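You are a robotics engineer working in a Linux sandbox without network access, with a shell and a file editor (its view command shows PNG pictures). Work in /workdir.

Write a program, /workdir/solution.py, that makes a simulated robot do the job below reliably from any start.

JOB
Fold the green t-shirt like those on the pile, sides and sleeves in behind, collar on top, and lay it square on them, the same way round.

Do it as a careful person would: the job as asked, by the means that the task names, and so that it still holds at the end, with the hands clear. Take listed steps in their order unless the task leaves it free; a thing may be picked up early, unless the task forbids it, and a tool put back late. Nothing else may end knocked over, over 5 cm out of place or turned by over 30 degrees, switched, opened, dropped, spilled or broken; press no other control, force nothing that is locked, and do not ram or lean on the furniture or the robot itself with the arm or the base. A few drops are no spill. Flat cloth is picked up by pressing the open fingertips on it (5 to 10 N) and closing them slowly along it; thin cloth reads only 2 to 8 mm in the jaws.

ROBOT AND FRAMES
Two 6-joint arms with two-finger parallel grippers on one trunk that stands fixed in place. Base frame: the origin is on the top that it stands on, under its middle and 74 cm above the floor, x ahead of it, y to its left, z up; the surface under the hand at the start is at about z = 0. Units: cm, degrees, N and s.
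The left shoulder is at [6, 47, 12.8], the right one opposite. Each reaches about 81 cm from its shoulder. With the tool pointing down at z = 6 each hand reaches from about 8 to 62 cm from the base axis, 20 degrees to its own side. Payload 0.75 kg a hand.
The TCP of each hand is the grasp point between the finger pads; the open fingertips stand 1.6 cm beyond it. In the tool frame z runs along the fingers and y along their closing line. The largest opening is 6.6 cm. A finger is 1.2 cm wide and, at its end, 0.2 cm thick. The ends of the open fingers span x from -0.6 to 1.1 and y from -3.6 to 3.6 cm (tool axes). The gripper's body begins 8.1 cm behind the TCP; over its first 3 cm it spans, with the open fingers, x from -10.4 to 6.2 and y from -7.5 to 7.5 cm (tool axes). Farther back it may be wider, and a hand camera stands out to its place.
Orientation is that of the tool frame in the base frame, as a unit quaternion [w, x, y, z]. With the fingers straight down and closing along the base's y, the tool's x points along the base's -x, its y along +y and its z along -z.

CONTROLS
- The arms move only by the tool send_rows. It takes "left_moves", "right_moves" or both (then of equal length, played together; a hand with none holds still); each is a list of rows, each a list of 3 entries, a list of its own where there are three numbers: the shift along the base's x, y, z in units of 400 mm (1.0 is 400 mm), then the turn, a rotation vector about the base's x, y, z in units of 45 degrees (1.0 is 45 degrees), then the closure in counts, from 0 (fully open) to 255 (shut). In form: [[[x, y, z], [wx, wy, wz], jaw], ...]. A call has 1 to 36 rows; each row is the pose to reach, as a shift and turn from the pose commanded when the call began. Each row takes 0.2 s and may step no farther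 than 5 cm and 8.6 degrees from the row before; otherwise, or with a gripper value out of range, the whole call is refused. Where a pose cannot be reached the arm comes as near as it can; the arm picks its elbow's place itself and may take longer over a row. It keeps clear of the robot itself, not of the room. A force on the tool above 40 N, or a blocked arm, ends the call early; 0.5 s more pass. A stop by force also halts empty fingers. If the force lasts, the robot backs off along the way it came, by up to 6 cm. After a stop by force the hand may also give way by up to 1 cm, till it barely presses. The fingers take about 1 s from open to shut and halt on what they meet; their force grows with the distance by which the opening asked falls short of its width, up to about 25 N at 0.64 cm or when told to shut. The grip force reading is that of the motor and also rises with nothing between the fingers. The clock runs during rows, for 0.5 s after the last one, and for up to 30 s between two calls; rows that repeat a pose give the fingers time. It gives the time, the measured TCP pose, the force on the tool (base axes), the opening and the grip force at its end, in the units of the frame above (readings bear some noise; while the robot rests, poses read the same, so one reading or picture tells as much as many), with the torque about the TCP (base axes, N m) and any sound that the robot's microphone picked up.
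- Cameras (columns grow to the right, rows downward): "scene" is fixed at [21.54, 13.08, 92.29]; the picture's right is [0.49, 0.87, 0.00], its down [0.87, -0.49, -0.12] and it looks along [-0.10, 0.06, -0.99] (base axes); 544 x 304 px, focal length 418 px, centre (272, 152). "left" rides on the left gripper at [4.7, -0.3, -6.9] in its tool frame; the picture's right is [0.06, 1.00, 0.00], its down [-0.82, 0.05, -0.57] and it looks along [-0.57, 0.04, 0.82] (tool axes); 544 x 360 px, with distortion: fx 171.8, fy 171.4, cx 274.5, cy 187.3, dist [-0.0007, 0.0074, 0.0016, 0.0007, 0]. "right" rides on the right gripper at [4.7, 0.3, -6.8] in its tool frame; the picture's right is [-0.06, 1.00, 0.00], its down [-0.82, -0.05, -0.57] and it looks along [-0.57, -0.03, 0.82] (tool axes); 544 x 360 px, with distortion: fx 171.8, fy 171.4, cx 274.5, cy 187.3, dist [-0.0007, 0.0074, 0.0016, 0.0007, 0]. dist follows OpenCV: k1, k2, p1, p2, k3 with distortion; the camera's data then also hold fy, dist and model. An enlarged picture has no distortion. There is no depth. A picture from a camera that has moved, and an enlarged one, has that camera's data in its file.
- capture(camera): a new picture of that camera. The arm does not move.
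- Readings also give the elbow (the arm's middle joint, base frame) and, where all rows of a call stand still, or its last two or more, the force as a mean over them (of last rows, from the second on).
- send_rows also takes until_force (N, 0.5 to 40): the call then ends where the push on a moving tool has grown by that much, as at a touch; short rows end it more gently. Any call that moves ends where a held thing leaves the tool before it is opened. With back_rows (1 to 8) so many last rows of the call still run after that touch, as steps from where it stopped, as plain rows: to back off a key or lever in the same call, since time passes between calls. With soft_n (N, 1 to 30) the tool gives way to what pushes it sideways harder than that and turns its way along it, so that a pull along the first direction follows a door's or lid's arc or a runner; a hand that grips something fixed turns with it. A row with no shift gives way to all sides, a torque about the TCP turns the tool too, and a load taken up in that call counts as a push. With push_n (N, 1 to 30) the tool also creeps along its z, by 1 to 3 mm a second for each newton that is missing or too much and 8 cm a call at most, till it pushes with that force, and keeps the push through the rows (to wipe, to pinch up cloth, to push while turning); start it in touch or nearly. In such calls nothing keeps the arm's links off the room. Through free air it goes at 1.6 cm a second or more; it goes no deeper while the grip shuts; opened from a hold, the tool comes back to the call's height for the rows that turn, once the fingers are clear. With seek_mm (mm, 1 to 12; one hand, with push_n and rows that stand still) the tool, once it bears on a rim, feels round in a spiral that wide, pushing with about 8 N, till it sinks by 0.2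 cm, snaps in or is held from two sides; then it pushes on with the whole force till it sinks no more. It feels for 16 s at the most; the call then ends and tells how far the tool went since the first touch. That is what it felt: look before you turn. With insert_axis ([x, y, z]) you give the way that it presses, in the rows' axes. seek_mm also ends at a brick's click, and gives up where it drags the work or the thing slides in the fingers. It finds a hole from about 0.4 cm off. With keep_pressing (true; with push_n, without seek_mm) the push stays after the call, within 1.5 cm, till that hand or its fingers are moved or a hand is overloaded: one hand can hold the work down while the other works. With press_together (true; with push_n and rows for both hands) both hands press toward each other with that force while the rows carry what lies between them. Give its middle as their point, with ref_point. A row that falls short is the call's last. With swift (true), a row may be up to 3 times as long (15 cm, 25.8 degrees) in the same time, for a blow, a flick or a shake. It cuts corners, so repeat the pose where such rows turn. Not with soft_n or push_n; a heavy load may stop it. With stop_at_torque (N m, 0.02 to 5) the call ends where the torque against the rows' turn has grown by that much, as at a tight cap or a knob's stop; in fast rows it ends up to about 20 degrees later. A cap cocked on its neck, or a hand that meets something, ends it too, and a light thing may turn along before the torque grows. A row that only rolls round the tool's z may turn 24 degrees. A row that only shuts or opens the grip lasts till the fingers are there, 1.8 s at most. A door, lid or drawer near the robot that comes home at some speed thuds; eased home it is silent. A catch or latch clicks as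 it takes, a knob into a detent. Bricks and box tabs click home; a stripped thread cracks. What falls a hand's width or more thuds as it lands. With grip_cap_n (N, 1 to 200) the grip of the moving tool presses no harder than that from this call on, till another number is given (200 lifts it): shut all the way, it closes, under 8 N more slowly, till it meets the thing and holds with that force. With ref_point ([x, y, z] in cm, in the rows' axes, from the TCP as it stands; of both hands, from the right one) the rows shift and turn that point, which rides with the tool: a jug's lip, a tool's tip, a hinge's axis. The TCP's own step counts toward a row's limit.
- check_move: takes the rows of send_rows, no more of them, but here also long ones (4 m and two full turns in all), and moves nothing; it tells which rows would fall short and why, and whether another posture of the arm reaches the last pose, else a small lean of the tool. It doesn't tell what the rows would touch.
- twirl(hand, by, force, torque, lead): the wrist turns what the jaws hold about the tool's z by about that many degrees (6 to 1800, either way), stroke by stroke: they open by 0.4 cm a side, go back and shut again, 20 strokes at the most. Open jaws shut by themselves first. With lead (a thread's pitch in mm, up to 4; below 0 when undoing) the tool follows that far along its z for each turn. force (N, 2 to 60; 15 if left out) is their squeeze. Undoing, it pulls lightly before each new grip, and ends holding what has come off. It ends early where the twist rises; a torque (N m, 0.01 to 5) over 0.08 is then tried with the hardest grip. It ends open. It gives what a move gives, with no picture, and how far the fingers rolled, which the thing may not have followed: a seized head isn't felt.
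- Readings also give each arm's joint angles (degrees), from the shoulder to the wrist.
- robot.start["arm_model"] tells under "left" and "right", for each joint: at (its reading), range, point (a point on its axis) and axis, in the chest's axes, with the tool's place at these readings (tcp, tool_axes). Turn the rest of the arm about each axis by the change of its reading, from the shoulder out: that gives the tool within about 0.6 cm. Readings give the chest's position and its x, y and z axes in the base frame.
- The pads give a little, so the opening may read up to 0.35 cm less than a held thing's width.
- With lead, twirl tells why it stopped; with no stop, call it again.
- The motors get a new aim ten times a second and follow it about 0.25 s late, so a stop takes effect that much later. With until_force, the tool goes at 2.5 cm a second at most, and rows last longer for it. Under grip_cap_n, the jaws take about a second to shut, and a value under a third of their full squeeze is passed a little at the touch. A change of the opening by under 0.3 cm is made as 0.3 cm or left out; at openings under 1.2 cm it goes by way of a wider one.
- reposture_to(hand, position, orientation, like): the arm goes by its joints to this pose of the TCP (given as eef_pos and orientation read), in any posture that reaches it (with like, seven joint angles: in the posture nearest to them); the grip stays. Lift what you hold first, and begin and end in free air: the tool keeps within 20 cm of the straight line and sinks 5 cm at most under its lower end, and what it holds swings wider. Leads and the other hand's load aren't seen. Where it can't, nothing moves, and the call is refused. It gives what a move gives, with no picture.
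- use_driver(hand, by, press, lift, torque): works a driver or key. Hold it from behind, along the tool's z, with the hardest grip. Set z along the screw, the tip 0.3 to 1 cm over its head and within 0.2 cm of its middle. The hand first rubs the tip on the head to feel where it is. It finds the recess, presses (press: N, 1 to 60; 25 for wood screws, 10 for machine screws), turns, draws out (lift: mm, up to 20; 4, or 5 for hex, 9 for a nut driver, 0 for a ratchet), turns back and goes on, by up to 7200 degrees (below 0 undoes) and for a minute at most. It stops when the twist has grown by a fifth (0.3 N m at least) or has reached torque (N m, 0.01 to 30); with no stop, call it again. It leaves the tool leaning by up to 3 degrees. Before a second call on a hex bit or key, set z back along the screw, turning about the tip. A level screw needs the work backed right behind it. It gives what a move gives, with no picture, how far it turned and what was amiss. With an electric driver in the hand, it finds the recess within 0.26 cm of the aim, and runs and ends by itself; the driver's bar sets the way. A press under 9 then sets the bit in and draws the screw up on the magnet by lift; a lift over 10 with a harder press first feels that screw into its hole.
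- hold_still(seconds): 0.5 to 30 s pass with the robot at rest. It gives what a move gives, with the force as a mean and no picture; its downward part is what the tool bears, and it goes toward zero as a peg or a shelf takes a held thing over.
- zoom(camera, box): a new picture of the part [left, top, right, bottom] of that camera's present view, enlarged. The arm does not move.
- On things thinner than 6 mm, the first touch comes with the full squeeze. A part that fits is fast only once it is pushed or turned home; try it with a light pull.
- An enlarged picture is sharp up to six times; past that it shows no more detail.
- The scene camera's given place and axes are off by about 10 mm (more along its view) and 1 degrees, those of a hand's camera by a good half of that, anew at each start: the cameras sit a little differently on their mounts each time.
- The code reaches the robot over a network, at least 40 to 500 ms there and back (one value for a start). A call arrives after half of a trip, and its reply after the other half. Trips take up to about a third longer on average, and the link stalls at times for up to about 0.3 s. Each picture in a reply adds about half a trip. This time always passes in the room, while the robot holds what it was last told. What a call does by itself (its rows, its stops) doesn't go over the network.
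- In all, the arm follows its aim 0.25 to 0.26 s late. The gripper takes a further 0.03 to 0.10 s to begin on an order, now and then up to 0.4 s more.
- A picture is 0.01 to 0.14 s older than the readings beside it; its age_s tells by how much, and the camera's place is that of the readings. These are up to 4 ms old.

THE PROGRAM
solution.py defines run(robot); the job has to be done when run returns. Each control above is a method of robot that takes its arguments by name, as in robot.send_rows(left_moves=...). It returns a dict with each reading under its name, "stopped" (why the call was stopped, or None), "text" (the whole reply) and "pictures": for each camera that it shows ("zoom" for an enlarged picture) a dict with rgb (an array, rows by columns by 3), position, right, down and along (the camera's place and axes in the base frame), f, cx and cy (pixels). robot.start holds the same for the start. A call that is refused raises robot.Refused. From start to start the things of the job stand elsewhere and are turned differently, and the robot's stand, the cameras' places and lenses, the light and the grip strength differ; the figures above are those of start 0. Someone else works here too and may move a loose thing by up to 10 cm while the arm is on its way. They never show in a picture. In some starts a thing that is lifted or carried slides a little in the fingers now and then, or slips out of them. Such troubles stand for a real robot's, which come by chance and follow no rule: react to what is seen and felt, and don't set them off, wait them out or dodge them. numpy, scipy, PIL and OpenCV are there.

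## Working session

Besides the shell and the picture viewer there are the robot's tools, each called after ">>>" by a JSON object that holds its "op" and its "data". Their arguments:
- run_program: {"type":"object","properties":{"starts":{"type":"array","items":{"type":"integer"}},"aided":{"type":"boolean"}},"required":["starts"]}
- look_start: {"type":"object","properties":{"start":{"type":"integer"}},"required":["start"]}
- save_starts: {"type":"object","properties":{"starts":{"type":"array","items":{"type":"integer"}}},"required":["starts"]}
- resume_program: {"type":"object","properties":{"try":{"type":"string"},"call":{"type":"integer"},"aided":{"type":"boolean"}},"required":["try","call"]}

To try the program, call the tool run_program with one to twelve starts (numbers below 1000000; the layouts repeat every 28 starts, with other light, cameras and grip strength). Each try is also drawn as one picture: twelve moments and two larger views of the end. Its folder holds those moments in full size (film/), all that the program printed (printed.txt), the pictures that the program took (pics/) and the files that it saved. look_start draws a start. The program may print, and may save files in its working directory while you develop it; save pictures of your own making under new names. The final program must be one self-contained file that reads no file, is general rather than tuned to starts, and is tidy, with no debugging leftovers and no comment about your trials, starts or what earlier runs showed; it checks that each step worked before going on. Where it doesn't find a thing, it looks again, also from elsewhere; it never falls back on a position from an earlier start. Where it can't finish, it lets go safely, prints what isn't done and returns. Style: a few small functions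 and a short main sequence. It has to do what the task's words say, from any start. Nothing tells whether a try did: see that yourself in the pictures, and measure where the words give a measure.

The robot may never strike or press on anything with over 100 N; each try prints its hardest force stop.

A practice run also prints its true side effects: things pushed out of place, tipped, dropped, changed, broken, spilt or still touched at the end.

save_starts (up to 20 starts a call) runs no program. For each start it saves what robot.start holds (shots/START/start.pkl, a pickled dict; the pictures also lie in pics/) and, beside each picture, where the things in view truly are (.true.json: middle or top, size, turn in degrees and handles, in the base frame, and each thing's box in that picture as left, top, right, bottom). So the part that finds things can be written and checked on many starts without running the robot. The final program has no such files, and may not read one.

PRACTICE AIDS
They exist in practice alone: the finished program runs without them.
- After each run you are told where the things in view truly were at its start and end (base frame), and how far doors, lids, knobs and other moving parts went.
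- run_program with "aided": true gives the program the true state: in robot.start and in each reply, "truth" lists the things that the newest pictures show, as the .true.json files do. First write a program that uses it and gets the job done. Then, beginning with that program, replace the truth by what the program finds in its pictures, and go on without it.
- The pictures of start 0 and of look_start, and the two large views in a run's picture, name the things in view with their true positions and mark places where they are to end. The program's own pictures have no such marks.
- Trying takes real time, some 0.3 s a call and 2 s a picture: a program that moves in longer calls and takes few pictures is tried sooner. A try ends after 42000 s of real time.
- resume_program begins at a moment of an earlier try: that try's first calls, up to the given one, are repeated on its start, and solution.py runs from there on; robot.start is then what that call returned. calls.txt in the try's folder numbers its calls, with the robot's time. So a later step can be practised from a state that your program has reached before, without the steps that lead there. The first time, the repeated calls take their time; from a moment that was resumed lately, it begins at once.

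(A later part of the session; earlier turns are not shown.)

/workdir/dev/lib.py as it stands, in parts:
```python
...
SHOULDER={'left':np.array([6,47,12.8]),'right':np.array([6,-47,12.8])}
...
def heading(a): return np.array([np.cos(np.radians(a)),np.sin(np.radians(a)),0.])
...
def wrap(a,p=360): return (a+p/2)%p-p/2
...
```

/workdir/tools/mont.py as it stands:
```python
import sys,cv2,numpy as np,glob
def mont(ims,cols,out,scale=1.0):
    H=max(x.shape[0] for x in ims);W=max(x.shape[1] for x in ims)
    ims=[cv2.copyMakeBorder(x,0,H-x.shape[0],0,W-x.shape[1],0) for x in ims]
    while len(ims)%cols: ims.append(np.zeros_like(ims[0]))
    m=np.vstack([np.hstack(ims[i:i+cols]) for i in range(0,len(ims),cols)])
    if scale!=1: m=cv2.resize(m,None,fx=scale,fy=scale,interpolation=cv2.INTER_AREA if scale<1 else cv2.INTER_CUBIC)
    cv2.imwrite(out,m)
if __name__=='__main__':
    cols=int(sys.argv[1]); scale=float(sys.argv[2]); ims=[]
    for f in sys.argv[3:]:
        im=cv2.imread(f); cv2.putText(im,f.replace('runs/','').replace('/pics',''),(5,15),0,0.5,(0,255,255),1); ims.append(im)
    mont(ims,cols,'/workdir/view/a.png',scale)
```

```bash
cd /workdir; cat tools/views.py tools/raw.py tools/hov.py dev/mock.py dev/mock9.py; ls runs/009_start3 runs/009_start3/film; cat runs/009_start3/log.txt | cut -c1-260 | grep -v "own=" | head -80
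```

```text
import sys,pickle,glob,cv2,numpy as np,os
sys.path.insert(0,'/workdir/tools')
from rect import rect
from mont import mont
# usage: [S=1,2] views.py run name cols scale [x0 x1 y0 y1]
run,name,cols,s=sys.argv[1],sys.argv[2],int(sys.argv[3]),float(sys.argv[4])
ext=[float(x) for x in sys.argv[5:9]] or [0,62,-25,55]
only=os.environ.get('S'); ims=[]
for d in sorted(glob.glob(f'runs/{run}_start*'),key=lambda d:int(d.split('start')[1])):
    if only and d.split('start')[1] not in only.split(','): continue
    for nm in name.split(','):
      for f in sorted(glob.glob(f'{d}/*_{nm}_scene.pkl')):
        D=pickle.load(open(f,'rb')); im=rect(D['pic'],float(os.environ.get('Z',0.5)),ext[:2],ext[2:],s)
        im=cv2.convertScaleAbs(im,alpha=1.3)
        g=[t for t in D['truth'] or [] if 'green' in t['name']]
        if g and 'own_corners' in g[0]:
            for k,c in enumerate(g[0]['own_corners']+[g[0]['neck']]):
                cv2.circle(im,(int((ext[3]-c[1])*s),int((ext[1]-c[0])*s)),3,[(0,0,255),(0,128,255),(255,0,0),(255,0,255),(255,255,255)][k],-1)
        cv2.putText(im,d.split('start')[1]+' '+nm,(25,30),0,0.6,(0,0,255),2); ims.append(im)
mont(ims,cols,os.environ.get('O','view/a.png'))
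import sys,pickle,glob,cv2,numpy as np,os
sys.path.insert(0,'/workdir/tools')
from mont import mont
# usage: [S=1,2] raw.py run names(with cam) cols scale
run,name,cols,s=sys.argv[1],sys.argv[2],int(sys.argv[3]),float(sys.argv[4])
only=os.environ.get('S'); ims=[]
for d in sorted(glob.glob(f'runs/{run}_start*'),key=lambda d:int(d.split('start')[1])):
    if only and d.split('start')[1] not in only.split(','): continue
    for nm in name.split(','):
      for f in sorted(glob.glob(f'{d}/*_{nm}.pkl')):
        D=pickle.load(open(f,'rb')); im=cv2.resize(np.ascontiguousarray(D['pic']['rgb'][...,::-1]),None,fx=s,fy=s,interpolation=cv2.INTER_AREA if s<1 else cv2.INTER_CUBIC)
        im=cv2.convertScaleAbs(im,alpha=1.3); im=cv2.copyMakeBorder(im,0,max(0,int(360*s)-im.shape[0]),0,0,cv2.BORDER_CONSTANT)
        cv2.putText(im,d.split('start')[1]+' '+nm,(5,20),0,0.6,(0,0,255),2); ims.append(im)
mont(ims,cols,os.environ.get('O','view/a.png'))
import sys,pickle,numpy as np,cv2,glob,re
sys.path.insert(0,'/workdir/dev'); sys.path.insert(0,'/workdir/tools')
from vis import *
from mont import mont
run,name,h=sys.argv[1:4]; ims=[]
for d in sorted(glob.glob(f'runs/{run}_start*'),key=lambda d:int(d.split('start')[1])):
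    for f in sorted(glob.glob(f'{d}/*_{name}_hover_{h}.pkl')):
        D=pickle.load(open(f,'rb')); p=dict(D['pic']); r=D['reading']; t=np.array(r[h+'_eef_pos']); q=quat(r[h+'_orientation']); w=r[h+'_gripper_width']
        e=mount_error(p,t,q,w); 
        if np.linalg.norm(e)<2.2: p['position']=p['position']+q.apply(e)
        S=20; xs=t[0]+10-np.arange(400)/S; ys=t[1]+10-np.arange(400)/S
        im,ok=top(p,xs,ys); im=cv2.convertScaleAbs(np.ascontiguousarray(im[...,::-1]),alpha=1.2)
        px=lambda P:(int((t[1]+10-P[1])*S),int((t[0]+10-P[0])*S))
        for s in(-1,1): cv2.line(im,px(t+q.apply([-.5,s*w/2,1.6])),px(t+q.apply([.7,s*w/2,1.6])),(0,0,255),2)
        g=[x for x in D['truth'] or [] if 'green' in x['name']]
        if g:
            for k,c in enumerate(g[0]['own_corners']+[g[0]['neck']]): cv2.circle(im,px(c),3,[(0,0,255),(0,128,255),(255,0,0),(255,0,255),(255,255,255)][k],-1)
        m=re.findall(rf"GRASP {name} .*?'{h}': \(([\d.]+), np.float64\((.*?)\)",open(d+'/log.txt').read())
        cv2.putText(im,d.split('start')[1]+' '+str(m),(5,20),0,.5,(0,0,255),2); cv2.putText(im,str(e.round(1)),(5,40),0,.5,(0,0,255),1); ims.append(im)
mont(ims,4,'view/a.png')
"""Kinematic stand-in for the robot: checks row limits and reach only."""
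import sys,pickle,json,os,copy; sys.path.insert(0,'/workdir/dev'); sys.path.insert(0,'/workdir')
from lib import *
class Mock:
    class Refused(Exception): pass
    def __init__(s,i,truths=None):
        s.start=pickle.load(open(f'/workdir/shots/{i}/start.pkl','rb'))
        s.start['truth']=json.load(open(f'/workdir/shots/{i}/pics/000_scene.true.json'))['things']
        s.st=dict(s.start); s.p={h:np.array(s.start[h+'_eef_pos']) for h in HANDS}; s.q={h:quat(s.start[h+'_orientation']) for h in HANDS}; s.t=0; s.truths=truths; s.k=0
    def reply(s,**k):
        o=dict(s.st); o['text']=''; o['time']=round(s.t,1)
        for h in HANDS:
            o[h+'_eef_pos']=s.p[h].tolist(); x,y,z,w=s.q[h].as_quat(); o[h+'_orientation']=[w,x,y,z]
        o['truth']=s.st['truth']; o.update(k); return o
    def send_rows(s,left_moves=None,right_moves=None,swift=False,until_force=None,**k):
        for h,m in(('left',left_moves),('right',right_moves)):
            if m is None: continue
            assert 1<=len(m)<=36; p0,q0=s.p[h],s.q[h]
            for d,w,j in m:
                p=p0+np.array(d)*40; q=R.from_rotvec(np.array(w)*45,degrees=True)*q0; f=3 if swift else 1
                assert np.linalg.norm(p-s.p[h])<=5*f and np.degrees((q*s.q[h].inv()).magnitude())<=8.6*f and 0<=j<=255
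                s.p[h],s.q[h]=p,q; J=joints(h,p,q)
                if J is None or J['pitch']>126 or J['sh']>70 or abs(J['twist'])>175: print('UNREACH',h,np.round(p),J)
        s.t+=0.2*len(left_moves or right_moves)+0.7
        return s.reply()
    def capture(s,camera):
        s.t+=.4
        if camera=='scene' and s.truths and s.k<len(s.truths):
            t=copy.deepcopy(s.st['truth']); t[0].update(s.truths[s.k]); s.st['truth']=t; s.k+=1
        return s.reply(pictures=s.start['pictures'])
    def zoom(s,camera,box): s.t+=.4; return s.reply(pictures={'zoom':s.start['pictures'][camera]})
from mock import *
import solution
os.makedirs('/tmp/m',exist_ok=True); os.chdir('/tmp/m')
class M(Mock):
    def zoom(s,camera,box): s.capture('scene'); return super().zoom(camera,box)
    def send_rows(s,**k):
        o=super().send_rows(**k)
        if 'until_force' in k or 'push_n' in k:
            for h in HANDS:
                if h+'_moves' in k: s.p[h][2]=2
        return s.reply()
for sid,v in solution.V.items():
    if os.path.exists('log.txt'): os.remove('log.txt')
    T=[dict(own_corners=[[36,20,2],[33,4,0],[38,20,0],[38,60,5]]),dict(own_corners=[[40,11,0],[25,-11,0],[47,4,0],[24,43,4]],neck=[39,32,0]),{},dict(own_corners=[[28,-10,0],[25,-11,0],[47,4,0],[39,23,4]],neck=[32,31,0])]
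    m=M(sid,T); print('=====',sid,v); solution.run(m); print('time',round(m.t))
    os.system("grep -E 'edge' log.txt | cut -c5-90 | tr '\\n' ';'; echo")
runs/009_start3:
002_heap_hover_left.pkl
007_line_scene.pkl
009_hem_hover_right.pkl
015_diag_scene.pkl
017_shoulder_hover_left.pkl
021_sidehang_scene.pkl
023_flap_scene.pkl
025_stripheld_scene.pkl
029_strip_scene.pkl
031_cross_hover_left.pkl
032_cross_hover_right.pkl
040_hanging_scene.pkl
041_hanging_left.pkl
042_hanging_right.pkl
045_placed_scene.pkl
051_end_scene.pkl
calls.txt
film
film.png
log.txt
pics
printed.txt
solution.py

runs/009_start3/film:
00_0s.png
01_20s.png
02_24s.png
03_37s.png
04_44s.png
05_54s.png
06_61s.png
07_72s.png
08_80s.png
09_91s.png
10_100s.png
11_111s.png
start 3 {'W': 6.6, 'touch': 'push', 'carry': 'hang', 'over': 4, 'shove': 1}
edge heap left [ 8.2 16.9  0. ] yaw 10 lean 0
#1 left rows=11  t=2.9 real=8/8 | l cmd=[8.4, 17.0, 4.0] err=[-0.24, 0.39, 0.86] rot=[0.5, -1.0, 0.1] F=[-0.1, -0.3, 1.4] w=6.6
#2 cap l t=None real=2/10
#3 left rows=1  t=4.6 real=11/21 | l cmd=[8.4, 17.0, 2.5] err=[0.03, -0.28, -0.13] rot=[-0.1, -0.1, -0.6] F=[-0.2, 0.4, 3.0] w=6.6
#4 left rows=8 {'push_n': 5} t=11.8 real=363/385 | l cmd=[8.4, 16.7, 2.4] err=[0.01, -0.14, -0.3] rot=[-0.5, 0.1, 0.5] F=[-0.1, -2.0, 7.7] w=0.4
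      TEXT ["left joints allow a turn about the tool's z of: [270.0, -80.0]"]
GRASP heap {'left': (0.4, np.float64(0.47))}
#5 left+right rows=36  t=19.9 real=329/713 | l cmd=[36.5, 19.0, 44.0] err=[0.9, -0.52, -1.29] rot=[1.3, 1.2, 0.4] F=[-0.7, 1.3, -3.8] w=0.4 | r cmd=[36.0, -34.0, 22.0] err=[0.08, -0.16, -0.02] rot=[0.5, -0.0, -0.4] F=[-1.9, -0.8, -2.4] w=6.6
#6 left+right rows=13  t=23.3 real=123/837 | l cmd=[38.0, 58.0, 5.0] err=[-0.05, -0.22, 0.33] rot=[-0.0, 0.2, 0.2] F=[1.0, 0.7, 1.4] w=0.38 | r cmd=[36.0, -34.0, 22.0] err=[0.1, -0.14, 0.01] rot=[0.5, -0.0, -0.4] F=[-1.3, -0.7, -0.8] w=6.6
#7 cap s t=None real=12/848
edge hem right [28.2 12.3  0. ] yaw 45 lean 21
#8 right rows=12  t=26.9 real=118/966 | r cmd=[28.5, 12.6, 4.3] err=[-0.12, -0.01, 0.17] rot=[-0.7, -0.1, 0.8] F=[1.3, 0.9, 1.6] w=6.6
#9 cap r t=None real=11/978
#10 right rows=1  t=28.3 real=39/1017 | r cmd=[28.3, 12.4, 2.7] err=[0.01, -0.01, -0.56] rot=[-0.5, 0.1, -0.2] F=[-0.2, 2.3, 3.3] w=6.6
#11 right rows=8 {'push_n': 5} t=31.5 real=115/1132 | r cmd=[28.3, 12.4, 2.2] err=[0.76, 0.17, -0.02] rot=[0.7, -0.9, -0.4] F=[-1.4, -5.4, 6.4] w=0.16
      TEXT ["right joints allow a turn about the tool's z of: [140.0, -200.0]"]
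GRASP hem {'right': (0.16, np.float64(0.26))}
#12 left+right rows=25  t=37.3 real=193/1325 | l cmd=[24.5, 41.0, 4.0] err=[-0.11, 0.17, 0.01] rot=[0.2, 0.1, 0.2] F=[0.7, 0.1, 1.7] w=0.36 | r cmd=[22.5, -7.0, 6.0] err=[-0.2, -0.31, -0.79] rot=[-1.5, 1.3, 0.0] F=[2.8, 4.8, -1.5] w=0.16
#13 left rows=1  t=39.1 real=48/1373 | l cmd=[24.4, 41.2, 4.0] err=[-0.13, 0.03, -0.17] rot=[0.2, 0.0, -0.2] F=[2.1, 0.5, 1.2] w=6.6
#14 left rows=6  t=41.1 real=59/1432 | l cmd=[30.0, 54.0, 20.0] err=[0.06, -0.18, -0.65] rot=[-0.1, 0.2, -0.2] F=[-2.7, -0.8, -2.5] w=6.6
#15 zoom s t=None real=10/1442
neck to sleeve 25.50705784679997
edge shoulder left [48.  24.4  0. ] yaw -165 lean 0
#16 left rows=10  t=44.3 real=87/1528 | l cmd=[47.8, 24.3, 4.0] err=[0.16, 0.42, 0.65] rot=[-0.4, 0.5, 0.3] F=[0.9, -1.0, 2.5] w=6.6
#17 cap l t=None real=9/1538
#18 left rows=1  t=45.6 real=32/1569 | l cmd=[47.8, 24.3, 2.5] err=[0.01, 0.17, -0.01] rot=[-0.3, -0.0, -0.2] F=[0.8, -0.7, 2.0] w=6.6
#19 left rows=8 {'push_n': 5} t=49.4 real=135/1705 | l cmd=[47.8, 24.5, 2.5] err=[-0.03, -0.34, -0.6] rot=[-0.1, -0.5, -0.2] F=[-2.4, -0.6, 6.0] w=0.4
      TEXT ["left joints allow a turn about the tool's z of: [30.0, -310.0]"]
GRASP shoulder {'left': (0.4, np.float64(0.29))}
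#20 left+right rows=19  t=54.0 real=158/1863 | l cmd=[47.0, 28.0, 45.0] err=[-0.11, -0.12, -0.55] rot=[0.6, 1.5, -0.0] F=[-5.0, 1.1, -5.2] w=0.36 | r cmd=[47.0, -10.0, 45.0] err=[0.42, 1.02, -0.79] rot=[0.1, 0.9, 0.7] F=[3.4, 3.4, 3.0] w=0.16
#21 cap s t=None real=9/1872
#22 left+right rows=13  t=57.8 real=120/1993 | l cmd=[21.0, 28.0, 19.9] err=[0.13, 0.39, 0.28] rot=[0.2, -0.7, -0.0] F=[2.3, -2.9, 0.3] w=0.36 | r cmd=[21.0, -10.0, 19.9] err=[-0.36, -0.24, 0.83] rot=[0.0, -1.1, -0.2] F=[1.9, 5.7, 0.8] w=0.16
#23 zoom s t=None real=10/2003
FLAP 14.3 22.7
#24 left+right rows=12  t=61.4 real=130/2133 | l cmd=[34.5, 28.0, 3.0] err=[-0.37, 0.16, -0.02] rot=[-0.1, 0.2, -0.1] F=[-3.4, 2.2, 0.5] w=0.36 | r cmd=[34.5, -10.0, 3.0] err=[-0.68, -0.69, 0.52] rot=[0.3, 0.2, 0.2] F=[-2.6, -1.9, 0.4] w=0.16
#25 zoom s t=None real=12/2144
#26 left+right rows=1  t=63.1 real=59/2204 | l cmd=[34.1, 28.2, 3.0] err=[0.08, -0.03, -0.02] rot=[-0.0, 0.0, -0.1] F=[-2.3, 1.5, 0.4] w=2.96 | r cmd=[33.8, -10.7, 3.5] err=[0.09, 0.09, 0.01] rot=[0.2, -0.1, -0.1] F=[-1.3, -3.0, 1.5] w=3.04
#27 left+right rows=3  t=64.6 real=49/2252 | l cmd=[37.7, 28.1, 11.0] err=[-0.29, -0.14, -1.21] rot=[0.5, 0.8, 0.2] F=[0.0, 0.0, -3.2] w=2.96 | r cmd=[37.4, -10.6, 11.5] err=[0.32, 0.14, -1.36] rot=[-1.1, 0.9, 0.1] F=[0.3, 0.9, -1.9] w=3.04
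#28 left+right rows=8  t=67.0 real=21/2273 | l cmd=[30.0, 52.0, 24.0] err=[0.42, -0.29, 0.46] rot=[0.2, -0.5, -0.1] F=[0.8, 0.1, -2.4] w=2.96 | r cmd=[36.0, -40.0, 24.0] err=[0.32, 0.33, 0.86] rot=[0.0, -0.9, 0.1] F=[0.5, 0.1, -2.2] w=3.04
#29 zoom s t=None real=2/2275
STRIP 17.0 37.275 [28.2 33.   0. ]
edge cross left [18.9 10.3  0. ] yaw -30 lean 33
edge cross right [35.2 10.3  0. ] yaw 20 lean 33
#30 left+right rows=12  t=70.6 real=16/2292 | l cmd=[18.9, 10.3, 5.1] err=[0.36, 0.91, 0.71] rot=[-0.3, -0.5, 3.6] F=[-2.3, 6.9, 2.2] w=6.6 | r cmd=[35.2, 10.3, 5.1] err=[1.05, -1.27, 0.2] rot=[-1.2, -1.0, -2.0] F=[1.4, -0.9, 0.6] w=6.6
#31 cap l t=None real=11/2303
#32 cap r t=None real=13/2316
#33 left+right rows=1  t=72.5 real=38/2354 | l cmd=[18.1, 10.7, 3.4] err=[-0.24, -0.41, 0.11] rot=[0.7, -0.5, -2.3] F=[-1.3, 1.3, 1.6] w=6.6 | r cmd=[34.4, 10.0, 3.4] err=[0.72, -0.35, 1.38] rot=[-1.0, -0.9, -0.9] F=[0.4, 0.4, 0.4] w=6.6
    !! right hand out of reach, approached as far as the arm can: row 1 (row 1: the arm would meet the other arm; short by 2.3 cm and 2.0 degrees)
#34 left+right rows=8 {'push_n': 5} t=79.7 real=313/2667 | l cmd=[17.9, 10.3, 3.5] err=[0.74, -0.22, -1.12] rot=[0.2, -0.5, 0.1] F=[-1.5, 4.8, 6.6] w=0.5 | r cmd=[35.1, 9.6, 4.8] err=[1.67, 1.01, -3.15] rot=[0.3, -0.1, 0.3] F=[-4.0, -4.6, 4.8] w=0.0
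      TEXT ["left joints allow a turn about the tool's z of: [270.0, -80.0]", "right joints allow a turn about the tool's z of: [110.0, -230.0]", 'the right wrist leant on something, up to 5 N']
GRASP cross {'left': (0.5, np.float64(0.42)), 'right': (0.0, np.float64(-0.34))}
#35 right rows=2  t=81.6 real=88/2755 | r cmd=[36.7, 10.7, 4.1] err=[-0.16, -0.12, -1.67] rot=[-1.2, 0.5, 0.1] F=[3.1, 8.4, -1.5] w=6.6
#36 right rows=1  t=82.6 real=45/2800 | r cmd=[34.4, 10.0, 3.4] err=[1.19, -0.65, -0.69] rot=[-1.0, 0.4, -1.5] F=[4.6, 8.9, -1.3] w=6.6
#37 right rows=8 {'push_n': 7} t=85.8 real=121/2921 | r cmd=[35.5, 9.4, 2.7] err=[0.34, 0.94, -0.01] rot=[1.7, -0.6, 1.1] F=[-2.4, -7.2, 1.1] w=0.0
      TEXT ["right joints allow a turn about the tool's z of: [110.0, -230.0]"]
GRASP cross {'right': (0.0, np.float64(0.73))}
#38 right rows=2  t=87.7 real=83/3004 | r cmd=[35.9, 10.3, 5.2] err=[-0.35, 0.07, -1.52] rot=[-1.1, 0.4, 0.3] F=[-0.8, -2.2, -1.9] w=6.56
#39 left+right rows=11  t=90.7 real=98/3102 | l cmd=[18.6, 10.2, 30.4] err=[-0.04, -0.23, -1.53] rot=[1.6, 0.6, -0.4] F=[-0.1, 0.0, -3.9] w=0.48 | r cmd=[35.5, 10.2, 30.4] err=[0.23, 1.18, -0.12] rot=[0.2, 0.5, -0.6] F=[-0.6, -1.9, -2.7] w=6.56
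#40 cap s t=None real=6/3108
#41 cap l t=None real=9/3117
#42 cap r t=None real=9/3126
#43 left+right rows=36  t=99.9 real=225/3352 | l cmd=[6.2, -16.7, 8.8] err=[0.66, 0.06, 1.1] rot=[0.1, 1.7, 0.1] F=[0.5, -1.2, 1.5] w=0.32 | r cmd=[6.2, -33.5, 8.8] err=[-0.36, -0.67, 2.56] rot=[0.7, -2.2, 0.2] F=[0.7, -0.3, 1.7] w=6.56
#44 left+right rows=1  t=100.9 real=37/3389 | l cmd=[5.4, -16.7, 7.3] err=[0.69, 0.16, 1.06] rot=[0.1, 1.8, 0.3] F=[1.2, -0.7, 1.6] w=0.32 | r cmd=[5.4, -33.5, 7.3] err=[0.23, -0.63, 3.56] rot=[0.7, -2.2, 0.0] F=[-0.4, 0.3, 1.8] w=6.56
    !! right hand out of reach, approached as far as the arm can: row 1 (row 1: the arm would meet the robot's body; short by 1.3 cm and 0.0 degrees)
#45 zoom s t=None real=10/3399
#46 left+right rows=1  t=102.7 real=41/3440 | l cmd=[6.1, -16.5, 8.4] err=[-0.57, 0.05, -0.13] rot=[0.3, 0.2, -0.5] F=[0.2, 2.0, 0.7] w=3.0 | r cmd=[5.6, -34.2, 10.9] err=[0.07, -0.05, -0.09] rot=[0.0, 0.0, 0.0] F=[-0.7, 1.4, 0.9] w=2.96
#47 left+right rows=3  t=104.1 real=34/3474 | l cmd=[4.8, -13.8, 14.9] err=[0.09, -0.29, -1.79] rot=[1.0, 0.2, 0.1] F=[0.9, -7.7, -0.7] w=3.0 | r cmd=[2.7, -34.3, 18.8] err=[-0.1, -0.03, -0.42] rot=[-0.5, -0.2, -0.0] F=[0.3, 0.2, -0.9] w=2.96
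#48 left+right rows=3  t=105.5 real=13/3487 | l cmd=[14.9, -14.0, 21.1] err=[0.09, 0.62, 1.01] rot=[-0.9, 0.1, 0.2] F=[-2.0, 8.4, -1.7] w=3.0 | r cmd=[12.6, -34.3, 26.4] err=[-0.08, 0.04, -0.07] rot=[0.3, 0.4, 0.1] F=[-0.9, -1.4, -2.8] w=2.96
#49 left+right rows=10  t=108.3 real=7/3494 | l cmd=[30.0, 14.0, 28.0] err=[-0.1, -0.81, 0.07] rot=[0.9, 0.7, -0.9] F=[4.8, -5.3, 3.4] w=3.0 | r cmd=[36.0, -38.0, 26.0] err=[-0.35, 0.09, 0.11] rot=[0.0, 1.2, -0.1] F=[-3.5, -0.4, -1.2] w=2.96
#50 left+right rows=6  t=110.3 real=4/3497 | l cmd=[32.0, 36.0, 28.0] err=[0.27, -0.05, 1.08] rot=[-0.8, -0.7, 0.3] F=[4.0, -1.9, 1.4] w=3.0 | r cmd=[42.0, -50.0, 24.0] err=[0.08, -0.02, 0.08] rot=[0.3, 0.2, 0.1] F=[-3.4, 1.1, -2.0] w=2.96
#51 zoom s t=None real=1/3499
```

```bash
cd /workdir; O=view/a.png python3 tools/views.py 009 line,diag,strip 6 4; ls view | head -50
```

```text
a.png
b.png
c.png
rect.png
sheet0.png
sheet15.png
```

View /workdir/view/a.png

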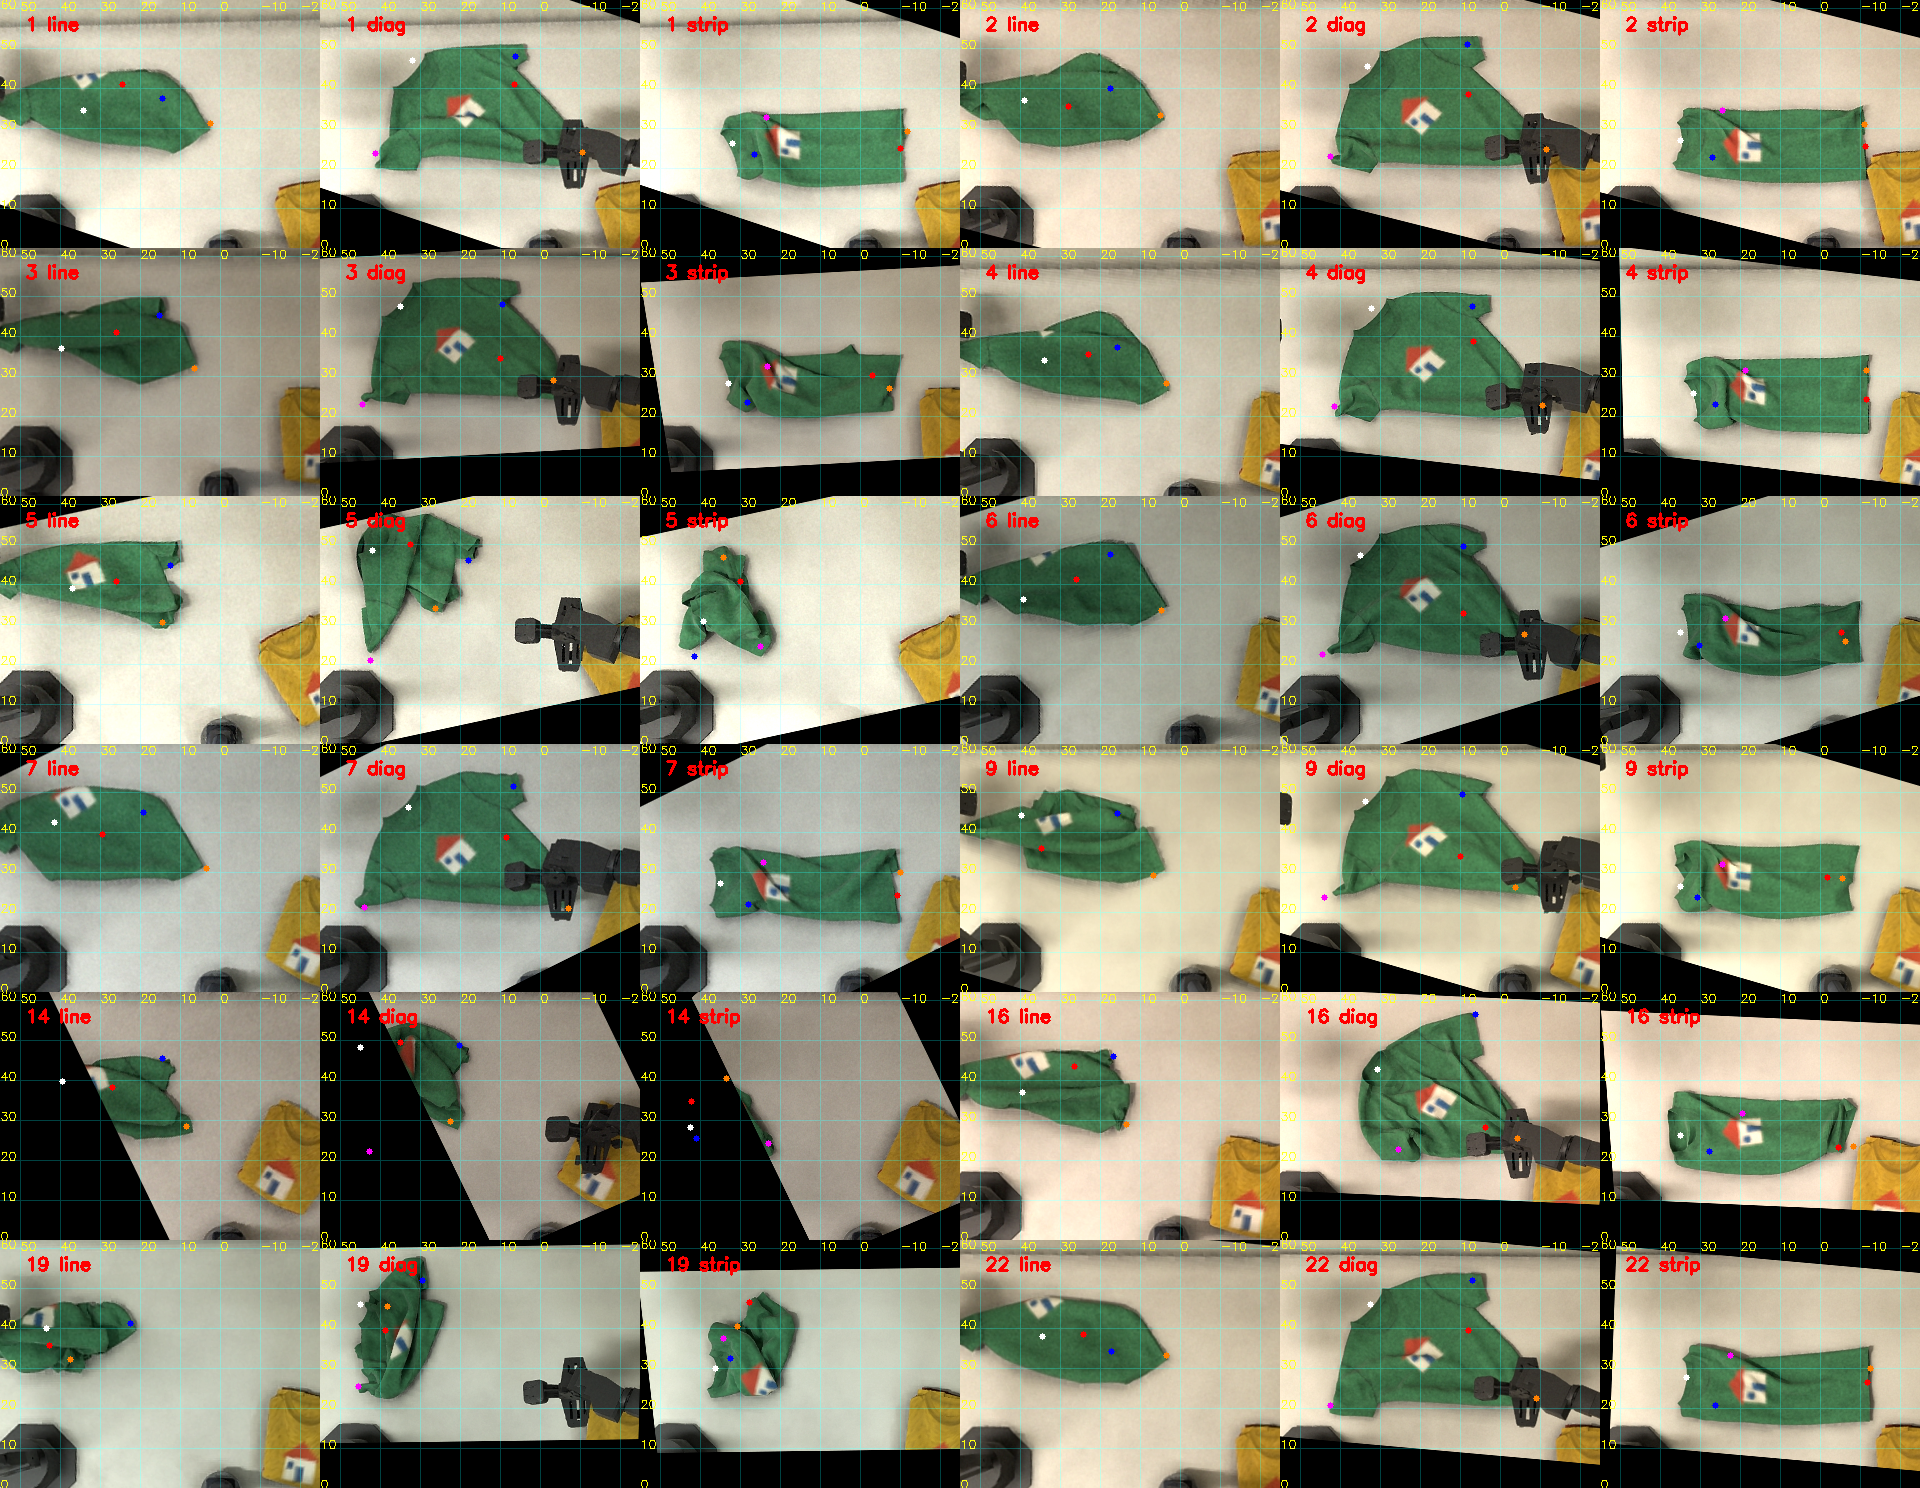

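View /workdir/start0/pics/000_scene.png

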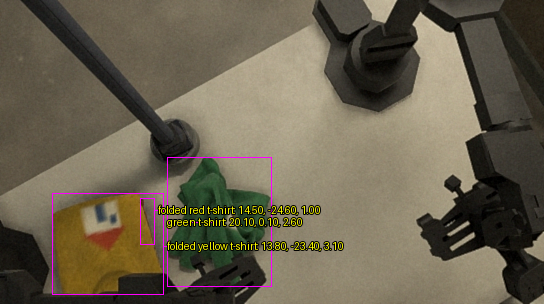

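```bash
cd /workdir; S=1,2,3,4,6,7,9,16,22 O=view/a.png python3 tools/views.py 009 stripheld,hanging,placed,end 8 3.6 -10 52 -45 38;  S=1,2,4,7,22,6 O=view/b.png python3 tools/views.py 009 flap,strip 4 8 5 55 -20 42
```

```text
(no output)
```

View /workdir/view/a.png

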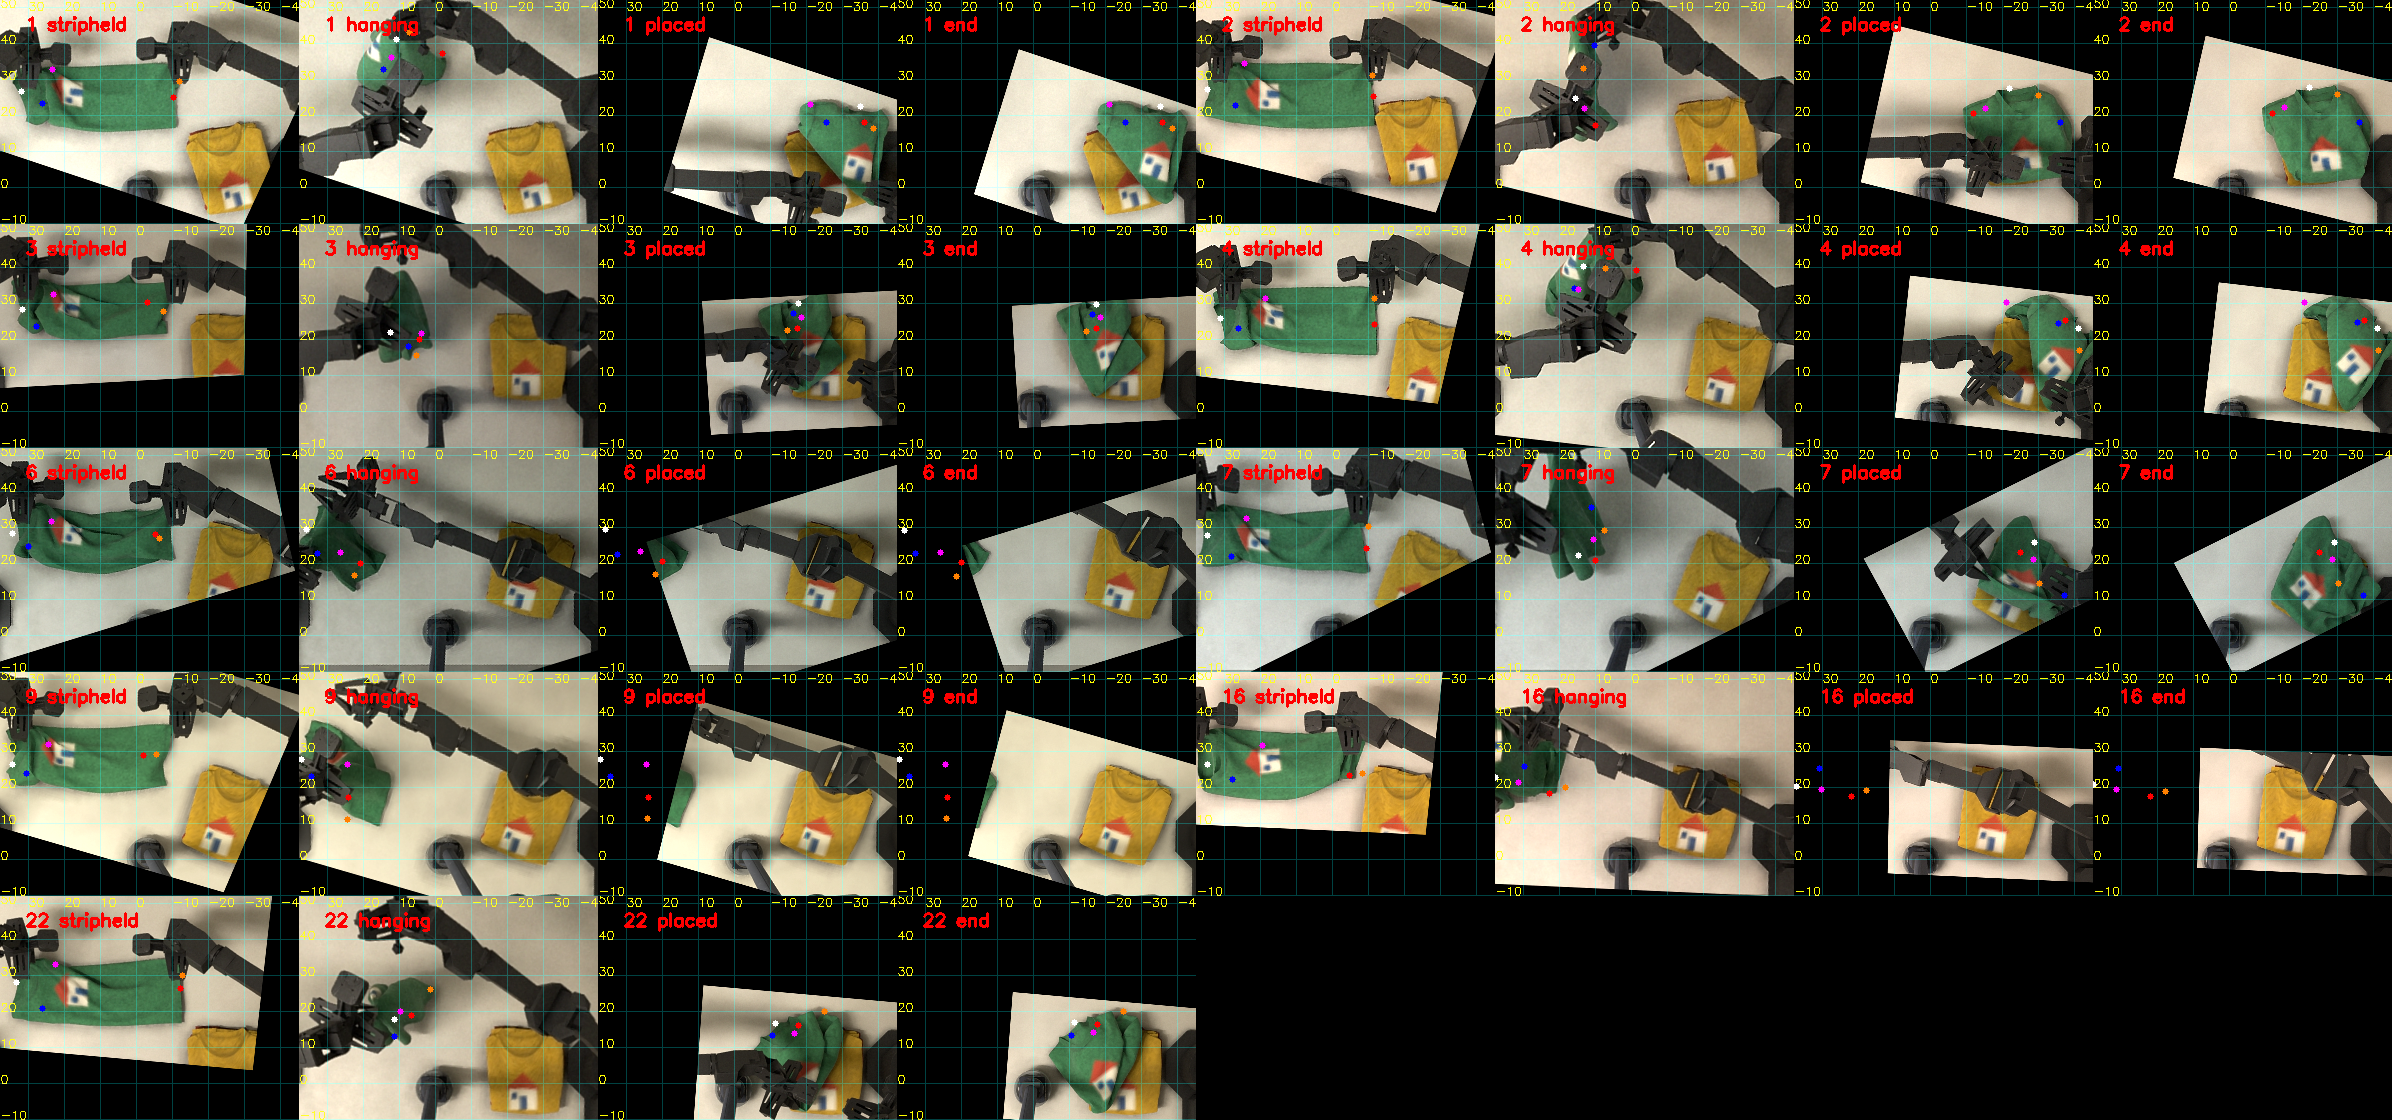

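View /workdir/view/b.png

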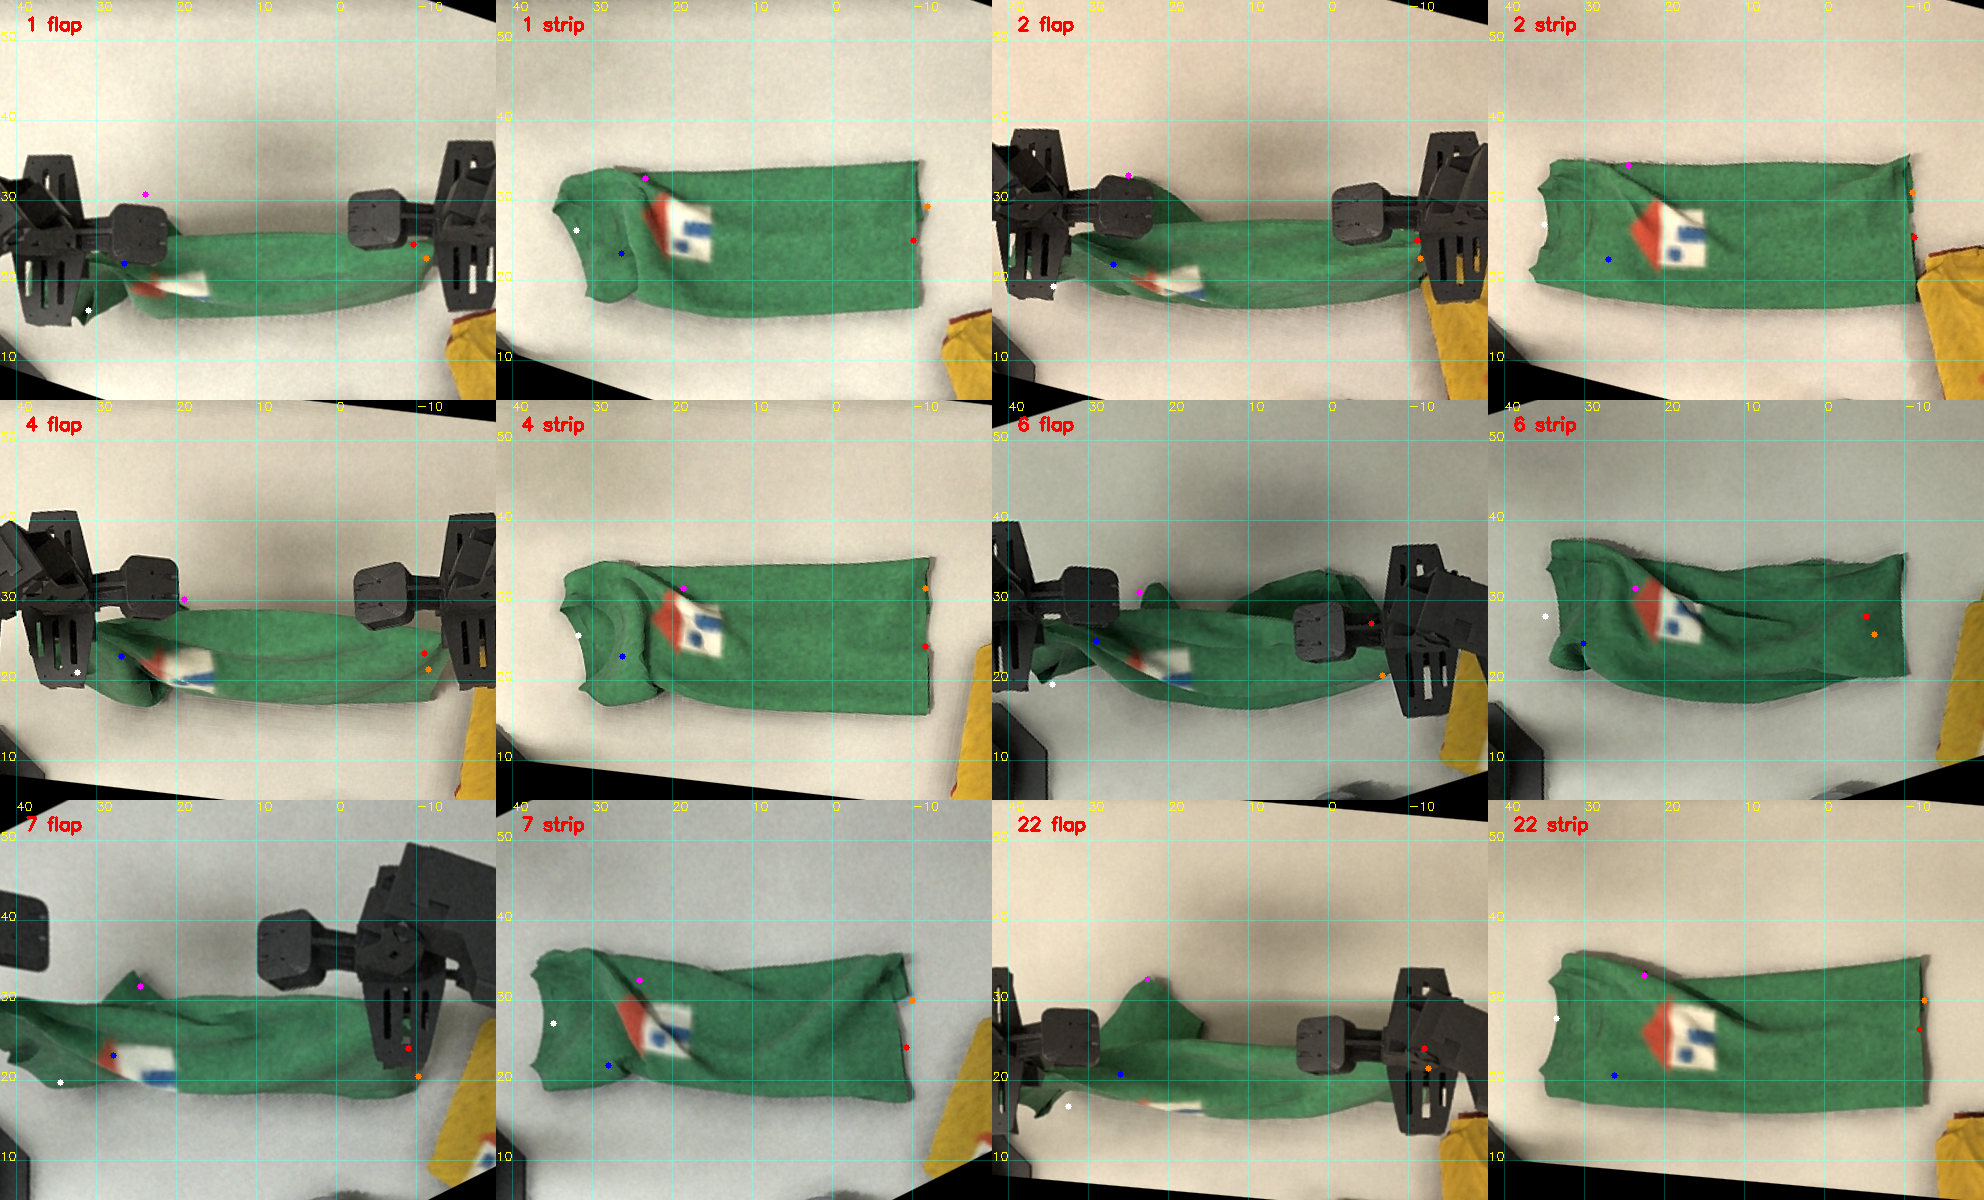

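```bash
cd /workdir; cat > /tmp/p.py <<'E'
import sys,json,pickle; sys.path.insert(0,'dev')
from lib import *
for i in range(30):
    T=json.load(open(f'shots/{i}/pics/000_scene.true.json'))['things']
    y=[t for t in T if 'yellow' in t['name']][0]; g=[t for t in T if 'green' in t['name']][0]; r=[t for t in T if 'red' in t['name']]
    pc=np.array(y['centre'])*[1,1,0]; a=wrap(y['yaw']+90); u=heading(a); l=heading(a+90)
    L=pc-11.2*u+8*l; Rr=pc-11.2*u-8*l
    s=pickle.load(open(f'shots/{i}/start.pkl','rb'))
    print(i,'P',pc[:2].round(1),'a',round(a),'L',L[:2].round(1),'dL',round(np.linalg.norm((L-SHOULDER['left'])[:2])),'post',round(np.linalg.norm(L[:2])),'R',Rr[:2].round(1),'dR',round(np.linalg.norm((Rr-SHOULDER['right'])[:2]),1),'ledge',round(max((pc+s_*12.2*u+10.75*l)[1] for s_ in(-1,1)),1),'xmax',round(max((pc+12.2*u+s_*10.75*l)[0] for s_ in(-1,1)),1),'heap',g['centre'][:2],'red',(np.array(r[0]['centre'])-y['centre'])[:2].round(1) if r else None, r and round(r[0]['yaw']-y['yaw']), 'L0',np.round(s['left_eef_pos']),'R0',np.round(s['right_eef_pos']))
print(json.dumps(T,indent=0)[:1800])
E
python3 /tmp/p.py
```

```text
0 P [ 13.8 -23.4] a -16 L [  5.2 -12.6] dL 60 post 14 R [  0.8 -28. ] dR 19.7 ledge -9.7 xmax 28.5 heap [20.1, 0.1] red [ 0.7 -1.2] -2 L0 [37. 34. 28.] R0 [29. -2. 23.]
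1 P [  6.1 -25.1] a 13 L [ -6.6 -19.8] dL 68 post 21 R [ -3.  -35.4] dR 14.7 ledge -11.9 xmax 20.4 heap [12.4, 19.2] red [1.3 0.1] -3 L0 [26. 33. 34.] R0 [ 40. -47.  20.]
2 P [ 13.8 -23. ] a 10 L [  1.4 -17.1] dL 64 post 17 R [  4.2 -32.8] dR 14.3 ledge -10.3 xmax 27.7 heap [15.2, 17.7] red [1.3 0.1] -3 L0 [26. 38. 32.] R0 [ 40. -47.  20.]
3 P [ 13.9 -25.1] a 0 L [  2.7 -17.1] dL 64 post 17 R [  2.7 -33.1] dR 14.3 ledge -14.4 xmax 26.1 heap [20.1, 19.0] red [ 0.9 -0.9] -3 L0 [38. 47. 27.] R0 [ 40. -47.  20.]
4 P [ 14.2 -25.5] a -14 L [  5.3 -15. ] dL 62 post 16 R [  1.4 -30.6] dR 17.1 ledge -12.1 xmax 28.6 heap [17.2, 16.9] red None [] L0 [30. 46. 25.] R0 [ 40. -47.  20.]
5 P [ 17.  -21.8] a 29 L [  3.3 -20.2] dL 67 post 21 R [ 11.1 -34.2] dR 13.7 ledge -6.5 xmax 32.9 heap [22.3, 19.6] red [ 1.3 -0.1] -2 L0 [33. 35. 31.] R0 [ 40. -47.  20.]
6 P [ 16.4 -23.8] a -16 L [  7.8 -13. ] dL 60 post 15 R [  3.4 -28.4] dR 18.8 ledge -10.1 xmax 31.1 heap [20.8, 15.9] red [ 0.8 -1.2] -2 L0 [23. 35. 36.] R0 [ 40. -47.  20.]
7 P [ 14.2 -24.4] a -25 L [  7.4 -12.4] dL 59 post 14 R [  0.7 -26.9] dR 20.8 ledge -9.5 xmax 29.8 heap [21.0, 11.6] red [ 0.5 -0.6] -3 L0 [27. 23. 32.] R0 [29. -1. 23.]
8 P [ 20.5 -24.1] a -3 L [  9.7 -15.5] dL 63 post 18 R [  8.9 -31.5] dR 15.8 ledge -12.7 xmax 33.2 heap [23.6, 18.2] red [ 0.9 -1.2] -3 L0 [37. 43. 31.] R0 [ 40. -47.  20.]
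9 P [ 11.1 -21.7] a -19 L [  3.1 -10.5] dL 58 post 11 R [ -2.1 -25.6] dR 22.9 ledge -7.6 xmax 26.1 heap [15.3, 11.5] red None [] L0 [32. 41. 26.] R0 [ 40. -47.  20.]Traceback (most recent call last):
  File "/tmp/p.py", line 5, in <module>
    y=[t for t in T if 'yellow' in t['name']][0]; g=[t for t in T if 'green' in t['name']][0]; r=[t for t in T if 'red' in t['name']]
      ~~~~~~~~~~~~~~~~~~~~~~~~~~~~~~~~~~~~~~~^^^
IndexError: list index out of range
```

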